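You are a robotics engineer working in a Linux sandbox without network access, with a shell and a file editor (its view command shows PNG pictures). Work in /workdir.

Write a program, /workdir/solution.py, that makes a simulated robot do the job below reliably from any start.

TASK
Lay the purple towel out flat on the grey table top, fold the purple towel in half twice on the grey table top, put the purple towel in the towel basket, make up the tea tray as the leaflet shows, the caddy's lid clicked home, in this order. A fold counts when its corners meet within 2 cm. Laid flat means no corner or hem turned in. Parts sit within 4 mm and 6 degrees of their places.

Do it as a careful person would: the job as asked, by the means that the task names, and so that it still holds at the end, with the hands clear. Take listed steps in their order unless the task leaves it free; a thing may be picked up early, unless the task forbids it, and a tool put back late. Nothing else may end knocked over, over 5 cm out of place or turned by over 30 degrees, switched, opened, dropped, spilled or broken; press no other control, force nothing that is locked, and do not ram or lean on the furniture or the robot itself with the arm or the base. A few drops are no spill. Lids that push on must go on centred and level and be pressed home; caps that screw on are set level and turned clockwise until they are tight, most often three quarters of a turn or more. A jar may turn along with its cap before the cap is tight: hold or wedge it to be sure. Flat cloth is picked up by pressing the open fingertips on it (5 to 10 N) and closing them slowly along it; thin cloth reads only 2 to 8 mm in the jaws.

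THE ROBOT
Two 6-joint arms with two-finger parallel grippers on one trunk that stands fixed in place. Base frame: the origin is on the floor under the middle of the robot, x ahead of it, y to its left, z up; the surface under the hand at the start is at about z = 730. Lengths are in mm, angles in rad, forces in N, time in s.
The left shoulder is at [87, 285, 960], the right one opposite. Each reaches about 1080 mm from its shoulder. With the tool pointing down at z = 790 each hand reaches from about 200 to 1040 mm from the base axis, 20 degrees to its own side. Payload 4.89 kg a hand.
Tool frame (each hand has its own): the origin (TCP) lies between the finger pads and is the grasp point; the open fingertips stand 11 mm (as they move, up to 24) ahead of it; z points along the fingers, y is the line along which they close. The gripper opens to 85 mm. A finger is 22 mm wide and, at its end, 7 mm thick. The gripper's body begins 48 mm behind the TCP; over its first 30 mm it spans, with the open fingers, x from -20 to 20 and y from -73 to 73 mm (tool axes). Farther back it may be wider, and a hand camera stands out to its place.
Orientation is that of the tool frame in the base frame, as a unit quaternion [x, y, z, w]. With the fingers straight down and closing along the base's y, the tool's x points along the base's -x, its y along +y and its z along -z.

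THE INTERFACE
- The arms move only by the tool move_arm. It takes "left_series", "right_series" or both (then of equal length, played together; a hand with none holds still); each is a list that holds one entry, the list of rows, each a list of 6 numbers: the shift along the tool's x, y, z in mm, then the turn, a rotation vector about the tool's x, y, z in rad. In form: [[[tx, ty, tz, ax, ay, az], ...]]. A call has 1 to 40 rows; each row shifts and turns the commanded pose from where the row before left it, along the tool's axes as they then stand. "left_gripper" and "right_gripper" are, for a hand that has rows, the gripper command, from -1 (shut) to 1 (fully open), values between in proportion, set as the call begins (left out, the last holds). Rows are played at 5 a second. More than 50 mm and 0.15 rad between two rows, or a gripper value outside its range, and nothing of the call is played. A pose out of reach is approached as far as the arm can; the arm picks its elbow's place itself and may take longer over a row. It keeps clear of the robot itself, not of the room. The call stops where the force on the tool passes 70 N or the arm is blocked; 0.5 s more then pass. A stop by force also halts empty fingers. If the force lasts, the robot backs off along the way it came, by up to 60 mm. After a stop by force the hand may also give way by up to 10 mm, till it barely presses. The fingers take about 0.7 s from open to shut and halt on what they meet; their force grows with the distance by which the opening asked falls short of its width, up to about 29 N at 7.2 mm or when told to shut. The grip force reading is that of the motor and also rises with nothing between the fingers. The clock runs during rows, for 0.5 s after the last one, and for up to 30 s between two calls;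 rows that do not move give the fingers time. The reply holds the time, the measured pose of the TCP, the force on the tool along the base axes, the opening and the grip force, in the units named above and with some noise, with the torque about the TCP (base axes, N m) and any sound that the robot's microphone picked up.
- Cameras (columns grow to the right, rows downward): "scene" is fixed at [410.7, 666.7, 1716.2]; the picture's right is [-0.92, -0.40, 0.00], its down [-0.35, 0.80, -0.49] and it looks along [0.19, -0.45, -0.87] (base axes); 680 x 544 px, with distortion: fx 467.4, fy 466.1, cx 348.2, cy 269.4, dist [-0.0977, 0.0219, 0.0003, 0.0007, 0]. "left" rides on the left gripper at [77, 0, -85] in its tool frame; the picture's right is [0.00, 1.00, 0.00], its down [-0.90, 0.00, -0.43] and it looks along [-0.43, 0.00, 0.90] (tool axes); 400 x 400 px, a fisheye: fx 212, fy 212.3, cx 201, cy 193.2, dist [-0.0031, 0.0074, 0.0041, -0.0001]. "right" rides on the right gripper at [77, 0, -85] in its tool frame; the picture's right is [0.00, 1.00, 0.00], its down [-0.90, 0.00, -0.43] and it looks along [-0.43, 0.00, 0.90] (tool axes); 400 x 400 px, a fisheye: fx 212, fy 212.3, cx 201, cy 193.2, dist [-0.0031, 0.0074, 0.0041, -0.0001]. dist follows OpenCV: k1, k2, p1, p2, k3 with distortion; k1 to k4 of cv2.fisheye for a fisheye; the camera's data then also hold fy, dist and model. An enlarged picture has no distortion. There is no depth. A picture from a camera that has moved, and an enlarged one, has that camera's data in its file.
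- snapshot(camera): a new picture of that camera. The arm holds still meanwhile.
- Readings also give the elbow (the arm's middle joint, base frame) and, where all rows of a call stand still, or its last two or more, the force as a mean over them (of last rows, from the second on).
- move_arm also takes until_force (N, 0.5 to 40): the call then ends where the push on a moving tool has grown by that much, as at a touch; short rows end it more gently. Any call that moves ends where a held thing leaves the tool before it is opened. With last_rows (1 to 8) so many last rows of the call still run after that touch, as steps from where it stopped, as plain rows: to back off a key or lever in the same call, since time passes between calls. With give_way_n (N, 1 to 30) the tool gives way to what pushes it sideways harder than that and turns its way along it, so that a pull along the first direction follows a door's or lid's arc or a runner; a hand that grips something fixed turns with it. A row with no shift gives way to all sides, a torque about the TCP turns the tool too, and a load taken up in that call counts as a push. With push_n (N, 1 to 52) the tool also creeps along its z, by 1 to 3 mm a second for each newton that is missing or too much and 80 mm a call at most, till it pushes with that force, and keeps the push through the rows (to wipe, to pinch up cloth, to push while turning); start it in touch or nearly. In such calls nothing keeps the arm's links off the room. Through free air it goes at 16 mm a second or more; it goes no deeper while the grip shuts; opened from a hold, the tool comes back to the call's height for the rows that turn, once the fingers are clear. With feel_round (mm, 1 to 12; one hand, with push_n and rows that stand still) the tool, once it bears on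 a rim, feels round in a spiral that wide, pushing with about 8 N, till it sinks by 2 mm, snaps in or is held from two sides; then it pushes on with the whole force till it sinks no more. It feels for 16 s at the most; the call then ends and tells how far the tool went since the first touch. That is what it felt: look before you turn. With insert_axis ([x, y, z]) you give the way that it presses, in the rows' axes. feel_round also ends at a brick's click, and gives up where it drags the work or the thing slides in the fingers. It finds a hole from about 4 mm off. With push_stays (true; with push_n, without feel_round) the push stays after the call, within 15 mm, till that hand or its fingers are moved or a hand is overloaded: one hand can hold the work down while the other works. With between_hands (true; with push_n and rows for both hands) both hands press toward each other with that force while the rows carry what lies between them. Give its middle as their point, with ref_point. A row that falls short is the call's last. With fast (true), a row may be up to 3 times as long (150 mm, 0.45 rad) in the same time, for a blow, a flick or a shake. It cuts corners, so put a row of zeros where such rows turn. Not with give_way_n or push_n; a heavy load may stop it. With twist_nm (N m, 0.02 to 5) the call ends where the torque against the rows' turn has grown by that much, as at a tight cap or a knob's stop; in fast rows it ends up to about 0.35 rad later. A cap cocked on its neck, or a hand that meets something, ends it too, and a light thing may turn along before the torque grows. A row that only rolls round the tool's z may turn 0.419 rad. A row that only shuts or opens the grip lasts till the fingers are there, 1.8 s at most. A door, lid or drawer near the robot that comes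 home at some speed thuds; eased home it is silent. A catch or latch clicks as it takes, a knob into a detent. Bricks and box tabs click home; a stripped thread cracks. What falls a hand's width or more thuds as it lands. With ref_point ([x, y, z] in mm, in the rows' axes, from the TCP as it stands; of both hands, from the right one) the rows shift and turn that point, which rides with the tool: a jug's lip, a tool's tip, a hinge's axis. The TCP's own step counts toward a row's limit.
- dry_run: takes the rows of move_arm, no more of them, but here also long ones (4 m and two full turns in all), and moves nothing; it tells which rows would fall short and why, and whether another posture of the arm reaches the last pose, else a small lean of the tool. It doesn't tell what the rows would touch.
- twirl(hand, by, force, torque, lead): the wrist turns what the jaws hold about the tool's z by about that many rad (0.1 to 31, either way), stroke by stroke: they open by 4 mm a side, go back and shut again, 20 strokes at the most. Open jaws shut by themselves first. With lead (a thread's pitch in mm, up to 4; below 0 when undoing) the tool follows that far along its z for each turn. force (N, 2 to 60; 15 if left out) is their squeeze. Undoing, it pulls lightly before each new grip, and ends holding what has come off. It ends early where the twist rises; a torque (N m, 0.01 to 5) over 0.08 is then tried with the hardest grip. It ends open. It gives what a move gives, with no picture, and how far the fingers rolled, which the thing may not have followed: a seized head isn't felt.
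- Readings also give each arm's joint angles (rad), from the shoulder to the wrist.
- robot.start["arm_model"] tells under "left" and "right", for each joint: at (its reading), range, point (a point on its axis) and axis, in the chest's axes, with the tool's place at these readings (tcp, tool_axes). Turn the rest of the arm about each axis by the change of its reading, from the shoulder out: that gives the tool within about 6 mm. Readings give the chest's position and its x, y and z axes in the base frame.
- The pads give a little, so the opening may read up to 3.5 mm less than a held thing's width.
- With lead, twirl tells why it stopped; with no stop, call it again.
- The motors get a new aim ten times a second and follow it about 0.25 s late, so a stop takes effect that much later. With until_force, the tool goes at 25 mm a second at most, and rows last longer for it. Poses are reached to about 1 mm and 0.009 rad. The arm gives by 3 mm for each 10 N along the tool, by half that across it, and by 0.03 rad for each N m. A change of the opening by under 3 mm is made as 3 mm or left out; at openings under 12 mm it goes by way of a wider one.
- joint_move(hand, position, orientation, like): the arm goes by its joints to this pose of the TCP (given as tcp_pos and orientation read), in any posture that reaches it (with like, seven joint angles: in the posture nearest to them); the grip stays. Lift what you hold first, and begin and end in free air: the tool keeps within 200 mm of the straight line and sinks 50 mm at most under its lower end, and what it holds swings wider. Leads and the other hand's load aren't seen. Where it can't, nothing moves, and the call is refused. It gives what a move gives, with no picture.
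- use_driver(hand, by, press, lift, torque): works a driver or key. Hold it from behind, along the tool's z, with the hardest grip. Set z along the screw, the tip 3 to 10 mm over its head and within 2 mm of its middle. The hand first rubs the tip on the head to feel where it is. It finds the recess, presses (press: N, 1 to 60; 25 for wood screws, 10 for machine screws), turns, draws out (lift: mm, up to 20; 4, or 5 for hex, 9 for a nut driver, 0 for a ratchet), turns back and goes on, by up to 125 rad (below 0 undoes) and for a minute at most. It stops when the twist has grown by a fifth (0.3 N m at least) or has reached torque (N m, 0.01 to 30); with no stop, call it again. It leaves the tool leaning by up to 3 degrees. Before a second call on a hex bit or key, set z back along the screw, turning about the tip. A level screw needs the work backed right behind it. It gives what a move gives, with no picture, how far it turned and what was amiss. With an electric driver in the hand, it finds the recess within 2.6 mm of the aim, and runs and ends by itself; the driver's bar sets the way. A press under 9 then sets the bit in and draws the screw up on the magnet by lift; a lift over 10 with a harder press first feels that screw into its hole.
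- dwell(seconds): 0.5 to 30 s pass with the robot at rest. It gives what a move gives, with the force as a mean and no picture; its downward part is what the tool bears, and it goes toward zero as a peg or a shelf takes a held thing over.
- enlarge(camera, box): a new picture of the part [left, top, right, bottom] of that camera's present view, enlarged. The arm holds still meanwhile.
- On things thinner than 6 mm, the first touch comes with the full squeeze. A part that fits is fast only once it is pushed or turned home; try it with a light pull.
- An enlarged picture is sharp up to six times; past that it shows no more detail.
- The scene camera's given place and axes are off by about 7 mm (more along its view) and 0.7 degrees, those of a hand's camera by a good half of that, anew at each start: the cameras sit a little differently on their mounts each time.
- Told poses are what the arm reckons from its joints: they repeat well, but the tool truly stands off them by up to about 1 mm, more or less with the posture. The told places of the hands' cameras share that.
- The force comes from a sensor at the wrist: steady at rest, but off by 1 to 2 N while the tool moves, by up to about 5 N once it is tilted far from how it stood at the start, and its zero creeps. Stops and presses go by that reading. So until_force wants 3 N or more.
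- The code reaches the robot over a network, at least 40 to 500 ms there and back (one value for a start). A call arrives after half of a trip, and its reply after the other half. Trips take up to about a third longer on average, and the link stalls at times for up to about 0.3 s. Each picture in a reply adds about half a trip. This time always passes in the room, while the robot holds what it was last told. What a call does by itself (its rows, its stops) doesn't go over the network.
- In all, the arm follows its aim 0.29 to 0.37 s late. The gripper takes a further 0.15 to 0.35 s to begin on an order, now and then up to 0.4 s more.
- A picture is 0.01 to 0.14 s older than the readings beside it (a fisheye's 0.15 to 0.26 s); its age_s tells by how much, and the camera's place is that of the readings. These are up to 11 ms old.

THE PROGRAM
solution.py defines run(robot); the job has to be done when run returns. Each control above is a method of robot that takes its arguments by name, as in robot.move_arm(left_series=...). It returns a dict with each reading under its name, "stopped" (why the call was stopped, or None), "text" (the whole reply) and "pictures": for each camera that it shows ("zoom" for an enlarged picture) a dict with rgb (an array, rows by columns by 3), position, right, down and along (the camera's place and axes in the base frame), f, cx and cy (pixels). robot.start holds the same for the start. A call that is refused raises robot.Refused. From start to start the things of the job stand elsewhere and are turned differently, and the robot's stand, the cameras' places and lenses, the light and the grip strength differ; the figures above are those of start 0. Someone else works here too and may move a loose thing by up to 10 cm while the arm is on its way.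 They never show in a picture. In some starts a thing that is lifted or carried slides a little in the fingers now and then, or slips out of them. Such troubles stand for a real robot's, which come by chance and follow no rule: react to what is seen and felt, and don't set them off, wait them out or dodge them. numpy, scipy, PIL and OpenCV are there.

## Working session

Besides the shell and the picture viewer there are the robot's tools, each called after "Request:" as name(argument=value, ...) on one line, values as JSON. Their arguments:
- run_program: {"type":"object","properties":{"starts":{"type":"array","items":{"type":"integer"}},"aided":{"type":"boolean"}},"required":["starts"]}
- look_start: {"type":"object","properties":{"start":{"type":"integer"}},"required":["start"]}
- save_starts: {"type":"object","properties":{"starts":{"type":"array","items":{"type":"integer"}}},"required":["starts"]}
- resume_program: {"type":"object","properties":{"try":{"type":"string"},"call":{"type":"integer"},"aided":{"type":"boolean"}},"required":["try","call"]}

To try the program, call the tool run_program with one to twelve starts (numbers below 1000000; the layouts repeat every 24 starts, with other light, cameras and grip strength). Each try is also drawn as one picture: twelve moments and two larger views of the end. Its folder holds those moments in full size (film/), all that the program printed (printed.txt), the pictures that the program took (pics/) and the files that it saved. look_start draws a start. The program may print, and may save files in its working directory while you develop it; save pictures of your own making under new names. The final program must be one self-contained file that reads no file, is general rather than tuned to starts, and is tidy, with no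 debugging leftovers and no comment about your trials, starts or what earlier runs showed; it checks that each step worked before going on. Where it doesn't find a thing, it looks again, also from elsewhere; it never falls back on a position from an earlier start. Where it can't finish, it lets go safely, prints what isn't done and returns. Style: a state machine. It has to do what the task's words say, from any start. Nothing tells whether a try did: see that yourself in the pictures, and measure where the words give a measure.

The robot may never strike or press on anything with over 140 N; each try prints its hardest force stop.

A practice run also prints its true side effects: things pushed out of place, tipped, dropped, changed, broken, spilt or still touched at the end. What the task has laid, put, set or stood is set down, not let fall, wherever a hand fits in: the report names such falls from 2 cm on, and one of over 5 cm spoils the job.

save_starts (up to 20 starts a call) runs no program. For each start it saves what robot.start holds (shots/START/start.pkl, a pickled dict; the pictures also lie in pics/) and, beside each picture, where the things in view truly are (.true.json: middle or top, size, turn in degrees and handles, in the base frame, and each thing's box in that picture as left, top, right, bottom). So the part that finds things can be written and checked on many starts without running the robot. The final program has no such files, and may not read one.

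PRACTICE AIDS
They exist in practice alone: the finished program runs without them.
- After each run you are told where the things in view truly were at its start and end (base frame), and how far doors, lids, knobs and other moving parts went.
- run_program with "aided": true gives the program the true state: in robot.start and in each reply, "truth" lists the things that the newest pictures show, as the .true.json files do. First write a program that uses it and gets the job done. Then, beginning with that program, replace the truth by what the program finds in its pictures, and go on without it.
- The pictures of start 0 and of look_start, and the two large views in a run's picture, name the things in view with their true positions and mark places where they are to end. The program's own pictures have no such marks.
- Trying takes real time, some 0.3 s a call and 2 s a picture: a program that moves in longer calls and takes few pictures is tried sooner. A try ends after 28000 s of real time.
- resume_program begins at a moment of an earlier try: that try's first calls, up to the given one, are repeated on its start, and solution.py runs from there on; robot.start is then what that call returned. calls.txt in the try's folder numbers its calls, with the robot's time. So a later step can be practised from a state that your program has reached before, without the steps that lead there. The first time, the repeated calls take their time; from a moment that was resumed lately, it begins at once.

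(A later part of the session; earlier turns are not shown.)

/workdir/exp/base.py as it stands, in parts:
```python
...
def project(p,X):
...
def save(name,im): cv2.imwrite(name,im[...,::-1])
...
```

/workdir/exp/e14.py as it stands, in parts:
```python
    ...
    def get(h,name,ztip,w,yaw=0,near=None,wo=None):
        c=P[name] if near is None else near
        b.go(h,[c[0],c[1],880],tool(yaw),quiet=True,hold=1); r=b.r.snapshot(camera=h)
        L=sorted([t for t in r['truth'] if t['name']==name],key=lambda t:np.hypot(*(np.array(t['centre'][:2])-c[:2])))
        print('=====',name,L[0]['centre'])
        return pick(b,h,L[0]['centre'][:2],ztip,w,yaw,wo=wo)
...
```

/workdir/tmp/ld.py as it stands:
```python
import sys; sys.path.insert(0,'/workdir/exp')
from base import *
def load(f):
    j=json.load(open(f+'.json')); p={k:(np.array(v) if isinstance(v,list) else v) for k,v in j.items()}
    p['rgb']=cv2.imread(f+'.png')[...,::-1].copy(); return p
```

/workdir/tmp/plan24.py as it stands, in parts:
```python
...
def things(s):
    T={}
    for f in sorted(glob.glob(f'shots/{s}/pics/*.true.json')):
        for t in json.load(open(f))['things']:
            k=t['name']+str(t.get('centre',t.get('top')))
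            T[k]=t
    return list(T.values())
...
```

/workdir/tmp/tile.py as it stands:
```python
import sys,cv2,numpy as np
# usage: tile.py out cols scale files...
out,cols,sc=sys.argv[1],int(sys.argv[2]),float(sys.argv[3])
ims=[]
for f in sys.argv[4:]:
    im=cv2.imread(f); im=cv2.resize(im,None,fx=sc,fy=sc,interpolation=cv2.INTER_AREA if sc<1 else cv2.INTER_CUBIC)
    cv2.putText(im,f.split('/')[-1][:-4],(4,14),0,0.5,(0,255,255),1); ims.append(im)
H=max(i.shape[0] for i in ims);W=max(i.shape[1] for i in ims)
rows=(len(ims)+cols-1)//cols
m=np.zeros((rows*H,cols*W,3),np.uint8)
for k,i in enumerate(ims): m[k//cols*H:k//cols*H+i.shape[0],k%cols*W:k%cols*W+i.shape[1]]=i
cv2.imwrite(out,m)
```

Request:
resume_program(try="018_start0", call=30, aided=true)

```text
start 0: the program ran to its end; ended at 291 s after 151 calls; force stops 0; side effects: none; picture: runs/023_start0/film.png
truly, at the start (base frame, mm): purple towel middle [640.0, 118.0, 750.0], its own corners [[547.0, 155.0, 733.0], [594.0, 54.0, 733.0], [617.0, -7.0, 737.0], [751.0, 234.0, 737.0]], 33% lying open; grey table top top [808.0, 120.0, 730.0], turned -90.0 degrees; chaki basket top [744.0, -138.0, 734.0], turned -80.0 degrees; lacquer tea tray middle [549.0, 460.0, 740.0], turned -88.0 degrees; clay teapot middle [832.0, 549.0, 762.0], turned -153.0 degrees; tea strainer middle [750.0, 355.0, 749.0], turned 81.0 degrees; clay teapot lid middle [857.0, 325.0, 744.0], turned 142.0 degrees; copper caddy middle [562.0, -104.0, 762.0], turned 134.0 degrees; inner caddy lid middle [529.0, -214.0, 739.0], turned -130.0 degrees; celadon cup middle [875.0, 202.0, 758.0], turned 117.0 degrees; celadon cup middle [608.0, 270.0, 758.0], turned -65.0 degrees; wrapped sweet middle [497.0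, 12.0, 738.0], turned -25.0 degrees; outer caddy lid middle [499.0, -420.0, 745.0], turned -76.0 degrees; towel basket middle [744.0, -138.0, 744.0], turned -80.0 degrees
truly, at the end (base frame, mm): purple towel middle [640.0, 118.0, 750.0], its own corners [[547.0, 155.0, 733.0], [594.0, 54.0, 733.0], [617.0, -7.0, 737.0], [751.0, 234.0, 737.0]], 33% lying open; grey table top top [808.0, 120.0, 730.0], turned -90.0 degrees; chaki basket top [744.0, -138.0, 734.0], turned -80.0 degrees; lacquer tea tray middle [549.0, 460.0, 740.0], turned -87.0 degrees; clay teapot middle [547.0, 515.0, 770.0], turned -87.0 degrees; tea strainer middle [570.0, 507.0, 781.0], turned 124.0 degrees; clay teapot lid middle [569.0, 507.0, 807.0], turned 142.0 degrees; copper caddy middle [594.0, 396.0, 770.0], turned -136.0 degrees; celadon cup middle [518.0, 379.0, 766.0], turned 83.0 degrees; celadon cup middle [500.0, 443.0, 766.0], turned -80.0 degrees; wrapped sweet middle [497.0, 12.0, 738.0], turned -25.0 degrees; outer caddy lid middle [594.0, 396.0, 804.0], turned -7.0 degrees; towel basket middle [744.0, -138.0, 744.0], turned -80.0 degrees
0] w 56.7 gf 28.4 stop - 
[213.2 3.0s] left aim [ 539. -131.  900.] at [539.1, -131.0, 902.8] F [0.1, 0.4, -0.9] w 56.7 gf 28.1 stop - 
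   moment [-0.07, 0.01, 0.0]
[227.7 3.5s] left aim [593.7 395.8 843.4] at [593.1, 396.1, 843.3] F [0.3, 0.0, -0.6] w 56.7 gf 28.7 stop - 
   TRUE outer caddy lid [593.0, 396.0, 823.0] yaw -7.0 tilt 0 [807.0, 838.0]
[229.9 4.6s] left aim [593.7 395.8 825.4] at [593.1, 395.7, 825.7] F [0.4, 0.0, 0.6] w 56.7 gf 29.1 stop - 
   TRUE outer caddy lid [593.0, 396.0, 805.0] yaw -7.0 tilt 0 [789.0, 821.0]
[232.1 5.4s] left aim [593.7 395.8 825.4] at [593.8, 395.7, 823.3] F [-2.7, 0.4, 22.7] w 56.7 gf 28.9 stop - ['heard: snap']
   TRUE outer caddy lid [594.0, 396.0, 804.0] yaw -7.0 tilt 0 [788.0, 819.0]
SHORT left
   TRUE outer caddy lid [594.0, 396.0, 804.0] yaw -7.0 tilt 0 [788.0, 819.0]
want [593.72695201 395.81667067]
===== celadon cup [608.0, 270.0, 758.0]
[244.6 3.7s] left aim [608. 270. 785.] at [607.3, 270.1, 785.2] F [0.2, 0.0, 0.7] w 55.2 gf 29.1 stop - 
[246.6 4.0s] left aim [608. 270. 900.] at [608.3, 270.5, 899.7] F [0.6, 0.0, -1.1] w 55.2 gf 28.6 stop - 
   moment [0.0, 0.08, -0.01]
[262.8 3.0s] left aim [499.7 442.9 803. ] at [498.8, 442.7, 803.7] F [0.3, 0.1, -0.2] w 55.2 gf 28.6 stop - 
   TRUE celadon cup [499.0, 443.0, 776.0] yaw -80.0 tilt 0 [748.0, 804.0]
[264.9 2.9s] left aim [499.7 442.9 785. ] at [499.6, 442.8, 793.7] F [0.7, 0.1, 0.3] w 55.2 gf 28.6 stop stopped in row 6 (left hand): the force on the tool changed by as much 
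   TRUE celadon cup [500.0, 443.0, 766.0] yaw -80.0 tilt 0 [738.0, 794.0]
   TRUE celadon cup [500.0, 443.0, 766.0] yaw -80.0 tilt 0 [738.0, 794.0]
want [499.6719933  442.91937486]
===== celadon cup [875.0, 202.0, 758.0]
[278.6 2.6s] left aim [875. 202. 785.] at [875.1, 202.8, 785.0] F [0.3, 0.3, 2.8] w 54.9 gf 28.6 stop - 
[280.6 2.4s] left aim [875. 202. 900.] at [875.1, 202.9, 898.8] F [0.0, 0.0, -0.9] w 54.9 gf 29.0 stop - 
   moment [0.0, -0.02, -0.01]
[285.6 3.6s] left aim [517.4 378.6 803. ] at [517.1, 379.0, 803.3] F [0.4, 0.0, -0.8] w 54.9 gf 28.6 stop - 
   TRUE celadon cup [517.0, 379.0, 775.0] yaw 83.0 tilt 0 [747.0, 804.0]
[287.5 3.0s] left aim [517.4 378.6 785. ] at [517.4, 379.0, 793.8] F [0.9, -0.2, 0.4] w 54.9 gf 28.8 stop stopped in row 5 (left hand): the force on the tool changed by as much 
   TRUE celadon cup [518.0, 379.0, 766.0] yaw 83.0 tilt 0 [738.0, 794.0]
   TRUE celadon cup [518.0, 379.0, 766.0] yaw 83.0 tilt 0 [738.0, 794.0]
want [517.38075324 378.60452571]
```

```bash
cd /workdir; head -n 62 runs/023_start0/printed.txt | cut -c1-190 | sed 's/left aim//'; python3 tmp/tile.py tmp/b.png 3 1.3 $(ls runs/023_start0/pics/*zoom.png | tail -6)
```

```text
   TRUE clay teapot [547.0, 515.0, 770.0] yaw -87.0 tilt 0 [738.0, 803.0]
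===== tea strainer [750.0, 355.0, 749.0]
[55.3 3.0s]  [750.  355.  781.2] at [749.9, 354.9, 780.4] F [0.2, 0.0, 0.0] w 62.1 gf 28.6 stop - 
[57.3 2.6s]  [750. 355. 900.] at [750.3, 354.7, 899.4] F [0.3, 0.3, -0.6] w 62.1 gf 29.0 stop - 
   moment [-0.04, 0.04, -0.01]
[72.4 4.7s]  [569.  506.1 822.2] at [569.7, 506.8, 822.3] F [0.3, 0.1, -0.2] w 62.1 gf 28.8 stop - 
   TRUE tea strainer [570.0, 507.0, 791.0] yaw 126.0 tilt 0 [771.0, 810.0]
[74.2 3.2s]  [569.  506.1 804.2] at [569.6, 506.6, 813.5] F [0.5, 0.2, 0.4] w 62.1 gf 29.2 stop stopped in row 5 (left hand): the force on the tool changed by as much 
   TRUE tea strainer [570.0, 507.0, 782.0] yaw 126.0 tilt 0 [763.0, 801.0]
   TRUE tea strainer [570.0, 507.0, 781.0] yaw 125.0 tilt 0 [762.0, 800.0]
want [568.99389456 506.13892771]
===== clay teapot lid [857.0, 325.0, 744.0]
[87.7 5.1s]  [857.  325.  772.6] at [857.1, 325.0, 772.7] F [0.6, -0.2, 0.1] w 15.6 gf 28.7 stop - 
[89.7 4.2s]  [857. 325. 900.] at [856.6, 324.7, 900.0] F [0.2, 0.0, -0.8] w 15.6 gf 29.2 stop - 
   moment [0.0, 0.02, -0.02]
[104.7 3.1s]  [569.  506.1 844.6] at [568.7, 506.6, 845.1] F [-0.3, 0.2, -0.2] w 15.6 gf 28.7 stop - 
   TRUE clay teapot lid [569.0, 507.0, 816.0] yaw 142.0 tilt 0 [802.0, 831.0]
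[106.6 3.3s]  [569.  506.1 826.6] at [568.9, 506.8, 836.2] F [0.4, -0.2, 0.4] w 15.6 gf 29.1 stop stopped in row 5 (left hand): the force on the tool changed by as much 
   TRUE clay teapot lid [569.0, 507.0, 807.0] yaw 142.0 tilt 0 [793.0, 822.0]
   TRUE clay teapot lid [569.0, 507.0, 807.0] yaw 142.0 tilt 0 [793.0, 822.0]
want [568.99389456 506.13892771]
===== copper caddy [562.0, -104.0, 762.0]
[121.2 2.7s]  [ 562.  -104.   778.4] at [561.4, -104.0, 777.2] F [0.0, 0.0, 0.2] w 57.9 gf 29.2 stop - 
[123.2 3.1s]  [ 562. -104.  900.] at [561.8, -104.5, 898.5] F [0.3, 0.1, -1.4] w 57.9 gf 28.6 stop - 
   moment [-0.01, 0.03, -0.03]
[137.8 3.3s]  [593.7 395.8 796.4] at [593.3, 395.2, 796.9] F [0.8, 0.3, -1.0] w 57.9 gf 28.6 stop - 
   TRUE copper caddy [594.0, 396.0, 781.0] yaw -137.0 tilt 0 [749.0, 813.0]
[139.9 3.0s]  [593.7 395.8 778.4] at [593.4, 395.3, 785.7] F [0.5, 0.0, 0.0] w 57.9 gf 28.4 stop stopped in row 6 (left hand): the force on the tool changed by as much 
   TRUE copper caddy [594.0, 396.0, 770.0] yaw -137.0 tilt 0 [738.0, 802.0]
   TRUE copper caddy [594.0, 396.0, 770.0] yaw -137.0 tilt 0 [738.0, 802.0]
want [593.72695201 395.81667067]
===== inner caddy lid [529.0, -214.0, 739.0]
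[154.4 2.6s]  [ 529.  -214.   760.8] at [529.9, -213.2, 761.3] F [0.5, -0.1, 0.0] w 12.9 gf 28.6 stop - 
[156.6 4.0s]  [ 529. -214.  900.] at [530.7, -213.9, 900.6] F [0.2, 0.3, -0.5] w 12.9 gf 28.6 stop - 
   moment [-0.05, 0.01, -0.01]
[171.5 2.6s]  [593.7 395.8 832.8] at [593.7, 395.4, 832.9] F [0.5, 0.0, -0.2] w 12.9 gf 29.5 stop - 
   TRUE inner caddy lid [593.0, 394.0, 810.0] yaw -60.0 tilt 0 [801.0, 819.0]
[173.2 2.4s]  [593.7 395.8 814.8] at [594.0, 395.8, 827.8] F [1.0, 0.5, 0.2] w 12.9 gf 28.7 stop stopped in row 4 (left hand): the force on the tool changed by as much 
   TRUE inner caddy lid [593.0, 395.0, 805.0] yaw -60.0 tilt 0 [796.0, 814.0]
   TRUE inner caddy lid [593.0, 395.0, 805.0] yaw -60.0 tilt 0 [796.0, 814.0]
want [593.72695201 395.81667067]
===== outer caddy lid [499.0, -420.0, 745.0]
[188.6 2.6s] right aim [ 499.  -420.   763.4] at [500.2, -421.0, 764.8] F [-0.2, -0.9, 0.5] w 56.7 gf 28.6 stop - 
[190.8 3.2s] right aim [ 499. -420.  900.] at [499.6, -420.8, 901.8] F [-0.4, -0.7, -0.4] w 56.7 gf 29.2 stop - 
   moment [0.11, -0.05, -0.02]
[195.8 2.9s] right aim [ 540.  -130.   760.4] at [539.8, -130.8, 765.0] F [-0.1, -0.8, 1.1] w 56.7 gf 28.5 stop stopped in row 3 (right hand): the force on the tool changed by as muc 
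===== outer caddy lid [539.0, -131.0, 745.0]
[211.1 3.0s]  [ 539.  -131.   763.4] at [538.6, -131.5, 765.8] F [0.3, 0.1, 0.0] w 56.7 gf 28.4 stop - 
[213.2 3.0s]  [ 539. -131.  900.] at [539.1, -131.0, 902.8] F [0.1, 0.4, -0.9] w 56.7 gf 28.1 stop - 
   moment [-0.07, 0.01, 0.0]
[227.7 3.5s]  [593.7 395.8 843.4] at [593.1, 396.1, 843.3] F [0.3, 0.0, -0.6] w 56.7 gf 28.7 stop - 
   TRUE outer caddy lid [593.0, 396.0, 823.0] yaw -7.0 tilt 0 [807.0, 838.0]
[229.9 4.6s]  [593.7 395.8 825.4] at [593.1, 395.7, 825.7] F [0.4, 0.0, 0.6] w 56.7 gf 29.1 stop - 
   TRUE outer caddy lid [593.0, 396.0, 805.0] yaw -7.0 tilt 0 [789.0, 821.0]
[232.1 5.4s]  [593.7 395.8 825.4] at [593.8, 395.7, 823.3] F [-2.7, 0.4, 22.7] w 56.7 gf 28.9 stop - ['heard: snap']
   TRUE outer caddy lid [594.0, 396.0, 804.0] yaw -7.0 tilt 0 [788.0, 819.0]
SHORT left
   TRUE outer caddy lid [594.0, 396.0, 804.0] yaw -7.0 tilt 0 [788.0, 819.0]
want [593.72695201 395.81667067]
===== celadon cup [608.0, 270.0, 758.0]
[244.6 3.7s]  [608. 270. 785.] at [607.3, 270.1, 785.2] F [0.2, 0.0, 0.7] w 55.2 gf 29.1 stop - 
[246.6 4.0s]  [608. 270. 900.] at [608.3, 270.5, 899.7] F [0.6, 0.0, -1.1] w 55.2 gf 28.6 stop - 
```

View /workdir/tmp/b.png

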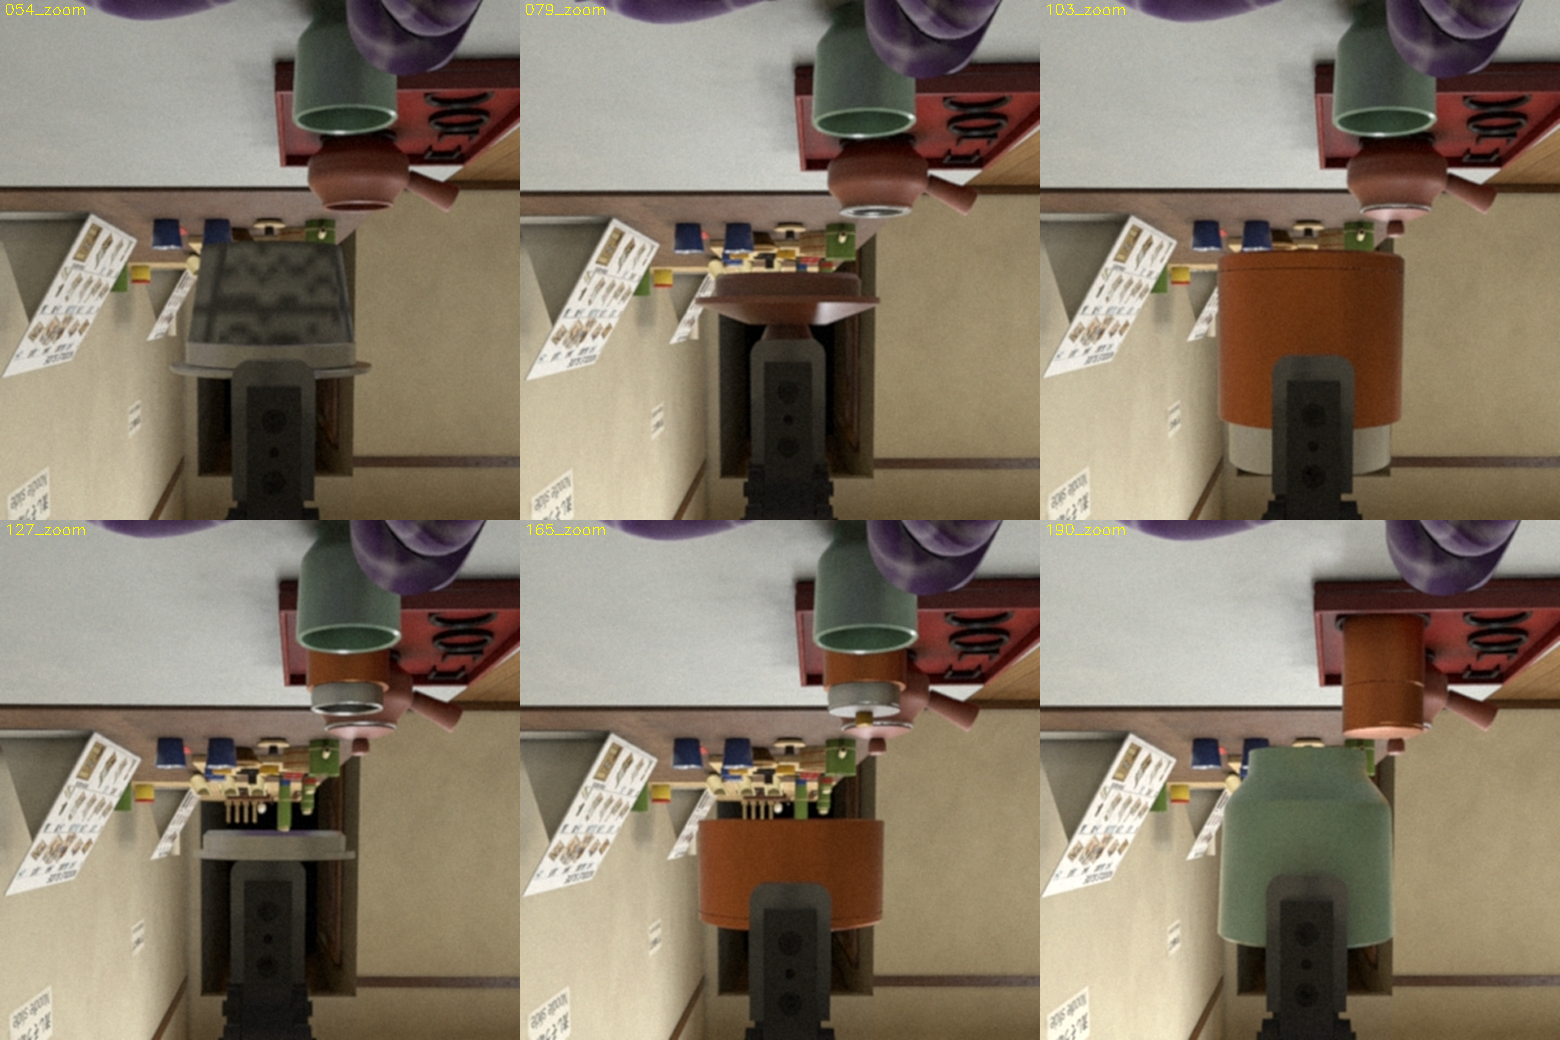

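```bash
cd /workdir; for d in runs/005_*; do echo $d $(stat -c %y $d/pics/000_scene.png | cut -c12-19) $(stat -c %y $(ls -t $d/pics/*.png | head -1) | cut -c12-19) $(stat -c %y $d/printed.txt | cut -c12-19) $(ls $d/pics | wc -l) $(tail -1 $d/calls.txt); done; nproc; grep -a "^\[" runs/015_start12/printed.txt | tail -12 | cut -c1-120
```

```text
runs/005_start1 00:00:00 00:00:00 06:43:10 18 8 8.8 s enlarge
runs/005_start10 00:00:00 00:00:00 06:43:12 18 8 4.7 s enlarge
runs/005_start11 00:00:00 00:00:00 06:43:08 18 8 7.0 s enlarge
runs/005_start12 00:00:00 00:00:00 06:43:05 18 8 4.6 s enlarge
runs/005_start21 00:00:00 00:00:00 06:43:07 18 8 7.5 s enlarge
runs/005_start7 00:00:00 00:00:00 06:43:09 18 8 5.5 s enlarge
2
[115.8 8.5s] right aim [690. -80. 960.] at [689.5, -79.5, 959.8] F [1.1, 0.1, -0.1] w 12.8 gf 20.6 stop None []
[119.0 12.5s] left aim [610.  137.  830.4] at [610.1, 136.5, 830.2] F [-1.0, 0.1, 1.1] w 84.8 gf 0.1 stop None []
[120.2 6.2s] right aim [690. -80. 890.] at [690.2, -79.4, 890.0] F [0.5, -0.3, 0.3] w 12.8 gf 20.2 stop None []
[121.7 5.6s] right aim [650. -80. 850.] at [649.9, -79.4, 850.2] F [0.5, 0.0, -0.1] w 12.8 gf 20.3 stop None []
[123.3 6.3s] right aim [610. -80. 805.] at [610.6, -78.8, 805.7] F [0.8, 0.1, 0.7] w 12.8 gf 20.7 stop None []
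[124.6 5.1s] right aim [590. -80. 785.] at [590.9, -79.1, 785.4] F [0.6, 0.1, 1.5] w 12.8 gf 20.7 stop None []
[126.4 6.4s] right aim [590. -80. 785.] at [590.4, -79.5, 785.6] F [0.5, -0.3, 1.1] w 24.0 gf 0.0 stop None []
[127.9 4.7s] right aim [575. -80. 785.] at [575.5, -79.5, 785.5] F [0.7, -0.2, 0.5] w 50.0 gf 0.0 stop None []
[129.3 5.2s] right aim [575. -80. 875.] at [575.0, -79.7, 874.6] F [1.0, 0.2, 0.1] w 50.0 gf 0.0 stop None []
```

```bash
cd /workdir; cat > tmp/m.py <<'E'
from ld import *
from plan24 import things
ims=[]
for s in (0,3,5,10,16,22):
    p=load(f'shots/{s}/pics/000_scene'); im=p['rgb'].copy()
    T={t['name']:t for t in things(s)}; c=T['grey table top']['top']
    for d,col in ((0,(255,0,0)),(100,(0,255,0)),(200,(0,0,255)),(300,(255,255,0))):
        X=np.array([[x,c[1]-670-d,0] for x in range(-200,1200,20)]); 
        for q in project(p,X): cv2.circle(im,(int(q[0]),int(q[1])),1,col,-1)
    ims.append(im[:330,200:])
save('tmp/a.png',np.vstack([np.hstack(ims[:3]),np.hstack(ims[3:])]))
print({tuple({t['name']:t for t in things(s)}.get('grey table top',{'top':[0,0,730.]})['top'][2:]) for s in range(28)})
E
python3 tmp/m.py
```

```text
{(730.0,)}
```

View /workdir/tmp/a.png

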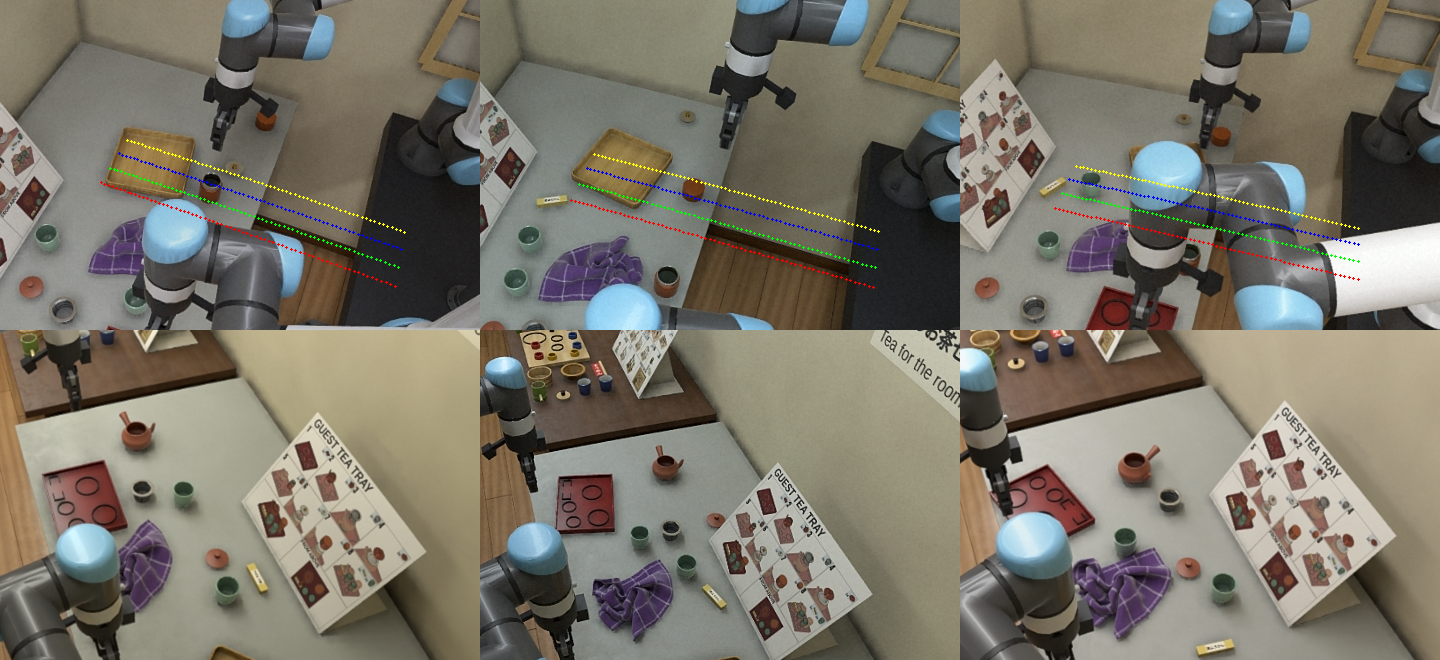

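```bash
mkdir -p /workdir/src; cd /workdir; ls src; cat > src/a_geometry.py <<'E'
"""Fold the purple towel into its basket, then make up the tea tray.

Lengths are in mm and angles in degrees, in the robot's base frame. A tool pose
is [x, y, z, yaw, lean, roll]: with all angles zero the fingers point straight
down and close along y. Lean tips them toward the yawed x, roll toward the yawed y.
"""
from dataclasses import dataclass

import cv2
import numpy as np
from scipy.optimize import least_squares
from scipy.spatial.transform import Rotation

SIDES = ("left", "right")
OTHER = {"left": "right", "right": "left"}
UP = np.array([0.0, 0.0, 1.0])
TOOL_DOWN = np.diag([-1.0, 1.0, -1.0])
CAMERA_ON_TOOL = np.array([77.0, 0.0, -85.0])
FULL_OPEN = 85.0
TABLE_Z = 730.0
TABLE_SIZE = np.array([740.0, 1340.0])


class Trouble(Exception):
    """A step did not work and has to be tried afresh."""


# ---------------------------------------------------------------- geometry

def unit(vector):
    vector = np.asarray(vector, float)
    return vector / max(np.linalg.norm(vector), 1e-9)


def distance(a, b):
    return float(np.linalg.norm(np.asarray(a, float)[:2] - np.asarray(b, float)[:2]))


def heading(angle):
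    angle = np.radians(angle)
    return np.stack([np.cos(angle), np.sin(angle)], -1)


def bearing(vector):
    return float(np.degrees(np.arctan2(vector[1], vector[0])))


def wrap(angle, period=360.0):
    return (angle + period / 2) % period - period / 2


def turned(points, angle):
    """Points (x, y or x, y, z) turned about the vertical."""
    points = np.array(points, float)
    cos, sin = heading(angle)
    points[..., :2] = points[..., :2] @ np.array([[cos, sin], [-sin, cos]])
    return points


def at_height(points, z):
    points = np.asarray(points, float)[..., :2]
    return np.concatenate([points, np.broadcast_to(z, points.shape[:-1])[..., None]], -1)


def segment_gap(points, a, b):
    """Distance of points from the line segment a-b, in plan."""
    offsets = np.asarray(points, float)[..., :2] - a[:2]
    along = b[:2] - a[:2]
    share = np.clip(offsets @ along / max(along @ along, 1e-9), 0, 1)
    return np.linalg.norm(offsets - share[..., None] * along, axis=-1)


def box_gap(points, centre, yaw, half):
    """Distance of points from a rectangle, in plan; negative inside."""
    excess = np.abs(turned(np.asarray(points, float)[..., :2] - centre[:2], -yaw)) - half
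    return np.linalg.norm(np.maximum(excess, 0), axis=-1) + np.minimum(excess.max(-1), 0)


def tool_axes(pose):
    yaw, lean, roll = np.radians(pose[3:])
    turn = Rotation.from_rotvec([0, 0, yaw]) * Rotation.from_rotvec([roll, -lean, 0])
    return turn.as_matrix() @ TOOL_DOWN


def pose_from(position, axes):
    fingers = axes[:, 2]
    tilt = unit(fingers[:2]) * np.arccos(np.clip(-fingers[2], -1, 1))
    upright = Rotation.from_rotvec([-tilt[1], tilt[0], 0]).as_matrix() @ axes @ TOOL_DOWN
    yaw = bearing(upright[:2, 0])
    return np.array([*position, yaw, *np.degrees(turned(tilt, -yaw))])


def shifted(pose, shift):
    return np.concatenate([pose[:3] + shift, pose[3:]])


def with_height(pose, z):
    return shifted(pose, UP * (z - pose[2]))


def backed_off(pose, length):
    return shifted(pose, -length * tool_axes(pose)[:, 2])


def tips_ahead(width):
    """How far the fingertips stand ahead of the TCP at an opening."""
    return float(np.interp(width, [0, 20, 40, 60, 85], [24, 23.5, 21.5, 18, 11]))


def tip_pose(tip, width, yaw, lean=0.0, roll=0.0):
    """The tool pose that puts the middle of the fingertips at a point."""
    return backed_off(np.array([*tip, yaw, lean, roll], float), tips_ahead(width))


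def gripper_points(width):
    """Points on the gripper's hull, in tool axes."""
    half, tip = width / 2, tips_ahead(width)
    rows = [(11, half + 1, tip), (11, half + 7, tip), (8, half + 14, tip - 6),
            (11, half + 7, tip - 20), (8, half + 14, tip - 22), (13, half + 14, tip - 40),
            (15, half + 33, tip - 45), (15, (half + 105) / 2, tip - 68), (15, 71, tip - 88),
            (20, 20, -48), (38, 20, -100), (20, 38, -100), (45, 20, -170), (20, 45, -170)]
    points = [(sx * x, sy * y, z) for x, y, z in rows for sx in (-1, 0, 1) for sy in (-1, 1)]
    camera = [(63, -93), (85, -82), (100, -110), (-31, -83), (-57, -83)]
    return np.array(points + [(x, y, z) for x, z in camera for y in (-19, 0, 19)], float)


E
cat > src/b_rig.py <<'E'
# -------------------------------------------------------------------- robot

class Arm:
    """What one arm can reach without changing its posture."""

    ROLL_LIMIT = 166.0

    def __init__(self, side, start):
        model = start["arm_model"][side]
        point, axis = np.array(model["point"]), np.array(model["axis"])
        across = axis[1]

        def in_plane(vector):
            return np.linalg.norm(vector - across * (vector @ across))

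        self.base = point[0] + start["chest position"]
        self.offset = (point[5] - point[0]) @ across
        self.span = in_plane(point[3] - point[1]) + in_plane(point[4] - point[3])
        self.wrist_link = abs((point[6] - point[5]) @ axis[5])
        self.hand_length = abs((model["tcp"] - point[5]) @ axis[6])
        self.wall_y = -640.0

    def posture(self, pose):
        """The forearm's far end, the normal of the arm's plane and the wrist's roll."""
        axes = tool_axes(pose)
        wrist = pose[:3] - self.hand_length * axes[:, 2] - self.base
        sine = np.clip(self.offset / np.hypot(*wrist[:2]), -1, 1)
        across = at_height(heading(bearing(wrist) - np.degrees(np.arcsin(sine)) + 90), 0.0)
        outward = unit(np.cross(axes[:, 2], across))
        roll = np.degrees(np.arctan2(-axes[:, 1] @ outward, -axes[:, 0] @ outward))
        return wrist - self.wrist_link * outward - self.offset * across, across, roll

    def reaches(self, pose, spare=10.0):
        forearm, across, roll = self.posture(pose)
        return bool(280 < np.linalg.norm(forearm) < self.span - spare
                    and abs(roll) < self.ROLL_LIMIT
                    and abs(tool_axes(pose)[:, 2] @ across) < 0.85
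                    and self.base[1] + forearm[1] - 75 > self.wall_y)

    def unwound(self, pose):
        """The same pose, its yaw counted the way the wrist gets there."""
        _, across, roll = self.posture(pose)
        natural = bearing(across) - 90 + roll
        pose = np.array(pose, float)
        pose[3] = natural + wrap(pose[3] - natural)
        return pose


class Rig:
    """Moves, grips and pictures, in poses of the base frame."""

    SAFE_Z = 885.0
    VIEW_BIAS = 5.0

    def __init__(self, robot):
        self.robot = robot
        self.reading = robot.start
        self.arms = {side: Arm(side, robot.start) for side in SIDES}
        self.lenses = {side: robot.start["pictures"][side] for side in SIDES}
        self.mounts = {side: np.zeros(6) for side in SIDES}
        self.greys = {side: None for side in SIDES}
        self.rest_poses = {"left": np.array([370.0, 520, 1020, 0, 0, 0]),
                           "right": np.array([370.0, -380, 1020, 0, 0, 0])}
        self.camera_axes = {side: tool_axes(self.pose(side)).T @ View(self.lenses[side]).axes
                            for side in SIDES}

    def pose(self, side):
        axes = Rotation.from_quat(self.reading[side + "_orientation"]).as_matrix()
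        return self.arms[side].unwound(pose_from(self.reading[side + "_tcp_pos"], axes))

    def width(self, side):
        return self.reading[side + "_grip_width"]

    def force(self, side):
        return np.array(self.reading[side + "_contact_force"])

    def move(self, paths, speed=220.0, grip=None, wait=0, **options):
        """Lead each hand through its poses, in step. True if a touch ended the move."""
        tracks = {side: [self.pose(side)] for side in paths}
        for goals in zip(*paths.values()):
            legs = {side: self.arms[side].unwound(goal) - tracks[side][-1]
                    for side, goal in zip(paths, goals)}
            count = max(max(np.linalg.norm(leg[:3]) * 5 / speed,
                            (abs(leg[3]) + np.linalg.norm(leg[4:])) / 8, 1)
                        for leg in legs.values())
            count = int(np.ceil(count))
            for side, leg in legs.items():
                origin = tracks[side][-1]
                tracks[side] += [origin + leg * (i + 1) / count for i in range(count)]
        series = {side: self._rows(track) + [[0.0] * 6] * wait for side, track in tracks.items()}
        for first in range(0, len(next(iter(series.values()))), 40):
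            call = dict(options)
            for side, rows in series.items():
                call[side + "_series"] = [rows[first:first + 40]]
                if grip is not None:
                    call[side + "_gripper"] = float(np.clip(2 * grip / FULL_OPEN - 1, -1, 1))
            self.reading = self.robot.move_arm(**call)
            stopped = self.reading["stopped"]
            if stopped and "until_force" in options and "as was asked" in stopped:
                return True
            if stopped:
                raise Trouble(stopped)
        for side, track in tracks.items():
            if "push_n" not in options and np.linalg.norm(self.pose(side)[:3] - track[-1][:3]) > 25:
                raise Trouble(f"the {side} hand fell short of its goal")
        return False

    @staticmethod
    def _rows(track):
        rows = []
        for here, there in zip(track, track[1:]):
            axes = tool_axes(here)
            turn = Rotation.from_matrix(axes.T @ tool_axes(there)).as_rotvec()
            rows.append([float(v) for v in (*(axes.T @ (there[:3] - here[:3])), *turn)])
        return rows

    def go(self, side, *poses, **options):
        return self.move({side: list(poses)}, **options)

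    def grip(self, sides, width, wait=3, **options):
        self.move({side: [] for side in sides}, grip=width, wait=wait, **options)

    def settle(self, side, pose):
        """Take out what is left between the hand and a pose close by."""
        for _ in range(2):
            error = self.pose(side) - self.arms[side].unwound(pose)
            if np.linalg.norm(error[:3]) < 0.35 and np.abs(error[3:]).max() < 0.25:
                break
            self.go(side, pose, wait=1)

    def travel(self, goals, **options):
        """Take empty hands to poses, passing over everything on the table."""
        paths = {}
        for side, goal in goals.items():
            here = self.pose(side)
            paths[side] = [with_height(here, max(here[2], self.SAFE_Z)),
                           with_height(goal, max(goal[2], self.SAFE_Z)), goal]
        self.move(paths, **options)

    def rest(self, *sides):
        away = {side: self.rest_poses[side] for side in sides
                if np.linalg.norm(self.pose(side)[:3] - self.rest_poses[side][:3]) > 30}
        if away:
            self.travel(away)

    def make_way(self, side, *poses):
        """Send the other hand to its rest if it is near where this one is going."""
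        other = self.pose(OTHER[side])
        sign = 1 if side == "left" else -1
        if min(sign * (pose[1] - other[1]) for pose in (self.pose(side), *poses)) < 420:
            self.rest(OTHER[side])

    def view_pose(self, side, target, height, offset=(0.0, 0.0)):
        """A pose whose camera looks on a point from as nearly above as the arm allows."""
        arm = self.arms[side]
        inward = np.sign(self.rest_poses[side][1] * 0.5 - target[1])
        steps = [(back, aside) for back in range(0, 440, 30) for aside in range(0, 330, 40)]
        for back, aside in sorted(steps, key=lambda step: np.hypot(*step)):
            aside *= inward
            camera = np.array([target[0] - back + offset[0], target[1] + aside + offset[1],
                               TABLE_Z + height])
            lean, roll = np.degrees(np.arctan2(target[:2] - camera[:2], height))
            pose = np.array([*camera, 0, lean - self.VIEW_BIAS, roll / 2])
            pose = shifted(pose, -tool_axes(pose) @ CAMERA_ON_TOOL)
            if arm.reaches(pose):
                return pose
        raise Trouble("no place to look from")

    def picture(self, side, target, radius):
        """An enlarged picture of what lies within a radius of a point."""
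        pose = self.pose(side)
        axes = tool_axes(pose)
        lens = View(self.lenses[side])
        lens.position, lens.axes = pose[:3] + axes @ CAMERA_ON_TOOL, axes @ self.camera_axes[side]
        middle = lens.project(target)
        size = lens.rgb.shape[0]
        half = lens.focal[0] * np.arctan(radius / np.linalg.norm(target - lens.position))
        half = int(np.clip(half, size / 12, size / 3))
        left, top = (int(v) for v in np.clip(middle - half, 0, size - 2 * half))
        reply = self.robot.enlarge(camera=side, box=[left, top, left + 2 * half, top + 2 * half])
        self.reading = reply
        return View(reply["pictures"]["zoom"], self.mounts[side], self.greys[side])

    def look(self, side, target, radius, height, offset=(0.0, 0.0)):
        target = at_height(target, TABLE_Z + 15)
        pose = self.view_pose(side, target, height, offset)
        self.make_way(side, pose)
        self.travel({side: pose}, grip=FULL_OPEN, wait=2)
        return self.picture(side, target, radius)


E
cat > src/a2_view.py <<'E'
# ------------------------------------------------------------------ pictures

class View:
    """A picture with its camera, corrected for how the camera sits on its mount."""

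    def __init__(self, picture, mount=np.zeros(6), grey=None):
        self.picture = picture
        self.rgb = np.asarray(picture["rgb"])
        axes = np.array([picture["right"], picture["down"], picture["along"]], float).T
        self.position = picture["position"] + axes @ mount[:3]
        self.axes = axes @ Rotation.from_rotvec(mount[3:], degrees=True).as_matrix()
        self.focal = np.array([picture["f"], picture.get("fy", picture["f"])], float)
        self.middle = np.array([picture["cx"], picture["cy"]], float)
        self.fisheye = picture["dist"] if picture.get("model") == "fisheye" else None
        self.grey = grey

    def project(self, points):
        local = (np.asarray(points, float) - self.position) @ self.axes
        if self.fisheye is None:
            return local[..., :2] / np.maximum(local[..., 2:], 1e-3) * self.focal + self.middle
        off_axis = np.linalg.norm(local[..., :2], axis=-1, keepdims=True) + 1e-9
        angle = np.arctan2(off_axis, local[..., 2:])
        bent = angle * np.polyval([*self.fisheye[::-1], 1], angle ** 2)
        return local[..., :2] / off_axis * bent * self.focal + self.middle


E
cat > src/dev.py <<'E'
# ======================= DEV ONLY =======================
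import json, os, pickle, time, sys
def start_no():
    try: return int(os.getcwd().split('start')[-1])
    except Exception: return 0
LOG=open('log.txt','a') if 'runs' in os.getcwd() else sys.stdout
def log(*a):
    np.set_printoptions(precision=1,suppress=True,linewidth=200)
    print(*a,file=LOG,flush=True)
class Spy:
    """wraps robot: logs calls, keeps truth"""
    def __init__(s,robot):
        s.robot=robot; s.start=robot.start; s.Refused=robot.Refused; s.truth={}; s.n=0; s.note(robot.start); s.t0=time.time()
    def note(s,r):
        L=r.get('truth') or []
        for n in {t['name'] for t in L}:
            new=[t for t in L if t['name']==n]
            if n=='celadon cup' and len(new)==1 and n in s.truth:
                old=sorted(s.truth[n],key=lambda t:distance(t['centre'],new[0]['centre']))
                if len(old)==2: new=new+old[1:]
                elif distance(old[0]['centre'],new[0]['centre'])>50: new=new+old
            s.truth[n]=new
    def __getattr__(s,name):
        f=getattr(s.robot,name)
        def g(**k):
            r=f(**k); s.n+=1; s.note(r); s.last=r
            if name=='move_arm':
                for h in SIDES:
                    if h+'_series' in k:
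                        p=pose_from(r[h+'_tcp_pos'],Rotation.from_quat(r[h+'_orientation']).as_matrix())
                        log(f"   #{s.n} {r['clock']} {h[0]} {np.round(p,1).tolist()} F{r[h+'_contact_force']} w{r[h+'_grip_width']} g{r[h+'_grip_force']} j{r[h+'_joint angles'][6]*57.3:.0f}",{a:b for a,b in k.items() if not a.endswith(('series','gripper'))} or '',(r['stopped'] or '')[:90],[l[:200] for l in r['text'].split('\n') if not l.startswith(('left','right','chest','clock','stopped'))] or '')
            else: log(f'   #{s.n} {name} {k}')
            return r
        return g
def keep(name,view,**extra):
    with open(name+'.pkl','wb') as f: pickle.dump(dict(picture={k:v for k,v in view.picture.items() if k!='rgb'},png=cv2.imencode('.png',view.rgb)[1],**extra),f)
E
cat > exp/data1.py <<'E'
def run(robot):
    spy=Spy(robot); rig=Rig(spy)
    rig.rest('right')
    for i,(side,x,y) in enumerate([('left',590,600),('left',900,600),('left',900,310),('left',590,310),('left',590,20),('left',900,20),('right',900,-270),('right',590,-270),('right',590,-560),('right',900,-560)]):
        v=rig.look(side,np.array([x,y]),210,420); keep(f'survey{i}',v,side=side,target=(x,y))
    T=dict(spy.truth); pickle.dump(T,open('truth.pkl','wb'))
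    tab=T['grey table top'][0]['top']; rig.arms['right'].wall_y=tab[1]-670-70
    n=0; cal={'left':0,'right':0}
    L=[t for k in T for t in T[k] if 'foot_top_z' in t and k not in('leaflet',) and t['centre'][1]<tab[1]+670]
    for t in sorted(L,key=lambda t:-t['centre'][1]):
        c=np.array(t['centre']); side='left' if c[1]>0 else 'right'; arm=rig.arms[side]
        if t['size'][0]>200:
            v=rig.look(side,c,170,300); keep(f'close{n}',v,side=side,truth=[u for u in spy.last['truth']],name_=t['name']); n+=1; continue
        rng=np.random.default_rng(n+start_no()); ok=None
        for lean in (0,15,25,35,45):
            for yaw in rng.permutation(np.arange(-150,151,15)):
                g=tip_pose([c[0],c[1],750],50,yaw,lean)
                if arm.reaches(g) and arm.reaches(backed_off(g,110)): ok=g; break
            if ok is not None: break
        if ok is None: log('unreachable',t); continue
        hov=backed_off(ok,115); rig.make_way(side,hov); rig.travel({side:hov},grip=85,wait=3)
        v=rig.picture(side,c,100 if t['name']=='clay teapot' else 60); keep(f'close{n}',v,side=side,truth=spy.last['truth'],name_=t['name']); n+=1
        if not cal[side] and np.hypot(*(c[:2]-arm.base[:2]))<780 and t['size'][0]<70 and c[1]>tab[1]-470:
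            cal[side]=1
            for k,(yaw,dx,dy,z) in enumerate([(0,0,0,875),(0,60,70,875),(90,60,-70,875),(150,0,0,875),(-90,0,0,875),(-90,30,0,1060),(90,30,0,1060)]):
                p=np.array([*(c[:2]+turned([dx,dy],yaw)),z,yaw+bearing(c-arm.base)*0,0,0])
                if not arm.reaches(p): log('skip cal',k); continue
                rig.make_way(side,p); rig.travel({side:p},wait=3)
                v=rig.picture(side,c,55); keep(f'cal{side}{k}',v,side=side,truth=spy.last['truth'],name_=t['name'],centre=c)
    log('real',time.time()-spy.t0)
E
cat > mk.sh <<'E'
#!/bin/bash
# dev build: core modules + dev + experiment
cd /workdir; cat $(ls src/[a-z]*_*.py | LC_ALL=C sort -t_ -k1,1) src/dev.py "$@" > solution.py; python3 -c "import solution"
E
chmod +x mk.sh; ls src/[a-z]*_*.py | LC_ALL=C sort -t_ -k1,1; ./mk.sh exp/data1.py; python3 - <<'E'
import solution as S, pickle, numpy as np
st=pickle.load(open('shots/0/start.pkl','rb'))
class R: start=st
rig=S.Rig(R)
for s in S.SIDES:
    a=rig.arms[s]; print(vars(a)); print(rig.pose(s),a.posture(rig.pose(s)),st[s+'_joint angles'][6]*57.3)
    print(a.unwound(np.array([600,400*(1 if s=='left' else -1),800,175,0,0.])),a.posture(np.array([600,400*(1 if s=='left' else -1),800,90,0,0.]))[2])
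p=np.array([1,2,3,50,20,-10.]); print(S.pose_from(p[:3],S.tool_axes(p)), S.tool_axes(np.array([0,0,0,0,20,10.]))[:,2])
for side,x,y in [('left',590,600),('left',900,600),('left',900,310),('left',590,310),('left',590,20),('left',900,20),('right',900,-270),('right',590,-270),('right',590,-560),('right',900,-560)]:
    print(side,x,y,rig.view_pose(side,np.array([x,y,745.]),420).round())
E
```

```text
src/a_geometry.py
src/a2_view.py
src/b_rig.py
{'base': array([ 60. , 420.2, 960.1]), 'offset': np.float64(-134.03700000000003), 'span': np.float64(816.9553293947056), 'wrist_link': np.float64(100.02418999999999), 'hand_length': np.float64(242.03990000000002), 'wall_y': -640.0}
[ 5.00600000e+02  3.71900000e+02  9.84000000e+02 -1.14591521e-01
 -1.14591406e-01 -1.14591406e-04] (array([316.67053013,  63.46707112, 266.13552395]), array([-0.19651198,  0.98050142,  0.        ]), np.float64(-11.447632266080062)) -11.4027
[600. 400. 800. 175.   0.   0.] 77.78053974765189
{'base': array([  60. , -419.8,  960.1]), 'offset': np.float64(134.01960000000003), 'span': np.float64(816.9612237269077), 'wrist_link': np.float64(100.05552999999998), 'hand_length': np.float64(242.08124000000004), 'wall_y': -640.0}
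[ 5.52200000e+02 -9.61000000e+01  9.73900000e+02  7.10542736e-15
  0.00000000e+00  0.00000000e+00] (array([444.52355944, 163.38992769, 255.88124   ]), array([-0.34499524,  0.93860444,  0.        ]), np.float64(-20.181505029835463)) 20.226899999999997
[ 600. -400.  800. -185.    0.    0.] 102.26034089170504
[  1.   2.   3.  50.  20. -10.] [ 0.34027212  0.17013606 -0.92480733]
left 590 600 [ 659.  600. 1059.    0.   -5.    0.]
left 900 600 [ 897.  600. 1075.    0.    7.    0.]
left 900 310 [ 897.  310. 1075.    0.    7.    0.]
left 590 310 [ 659.  310. 1059.    0.   -5.    0.]
left 590 20 [ 659.   20. 1059.    0.   -5.    0.]
left 900 20 [ 872.   93. 1082.    0.   11.   -5.]
right 900 -270 [ 897. -270. 1075.    0.    7.    0.]
right 590 -270 [ 659. -270. 1059.    0.   -5.    0.]
right 590 -560 [ 6.360e+02 -4.880e+02  1.064e+03  0.000e+00 -1.000e+00 -5.000e+00]
right 900 -560 [ 897. -451. 1076.    0.    7.   -8.]
```

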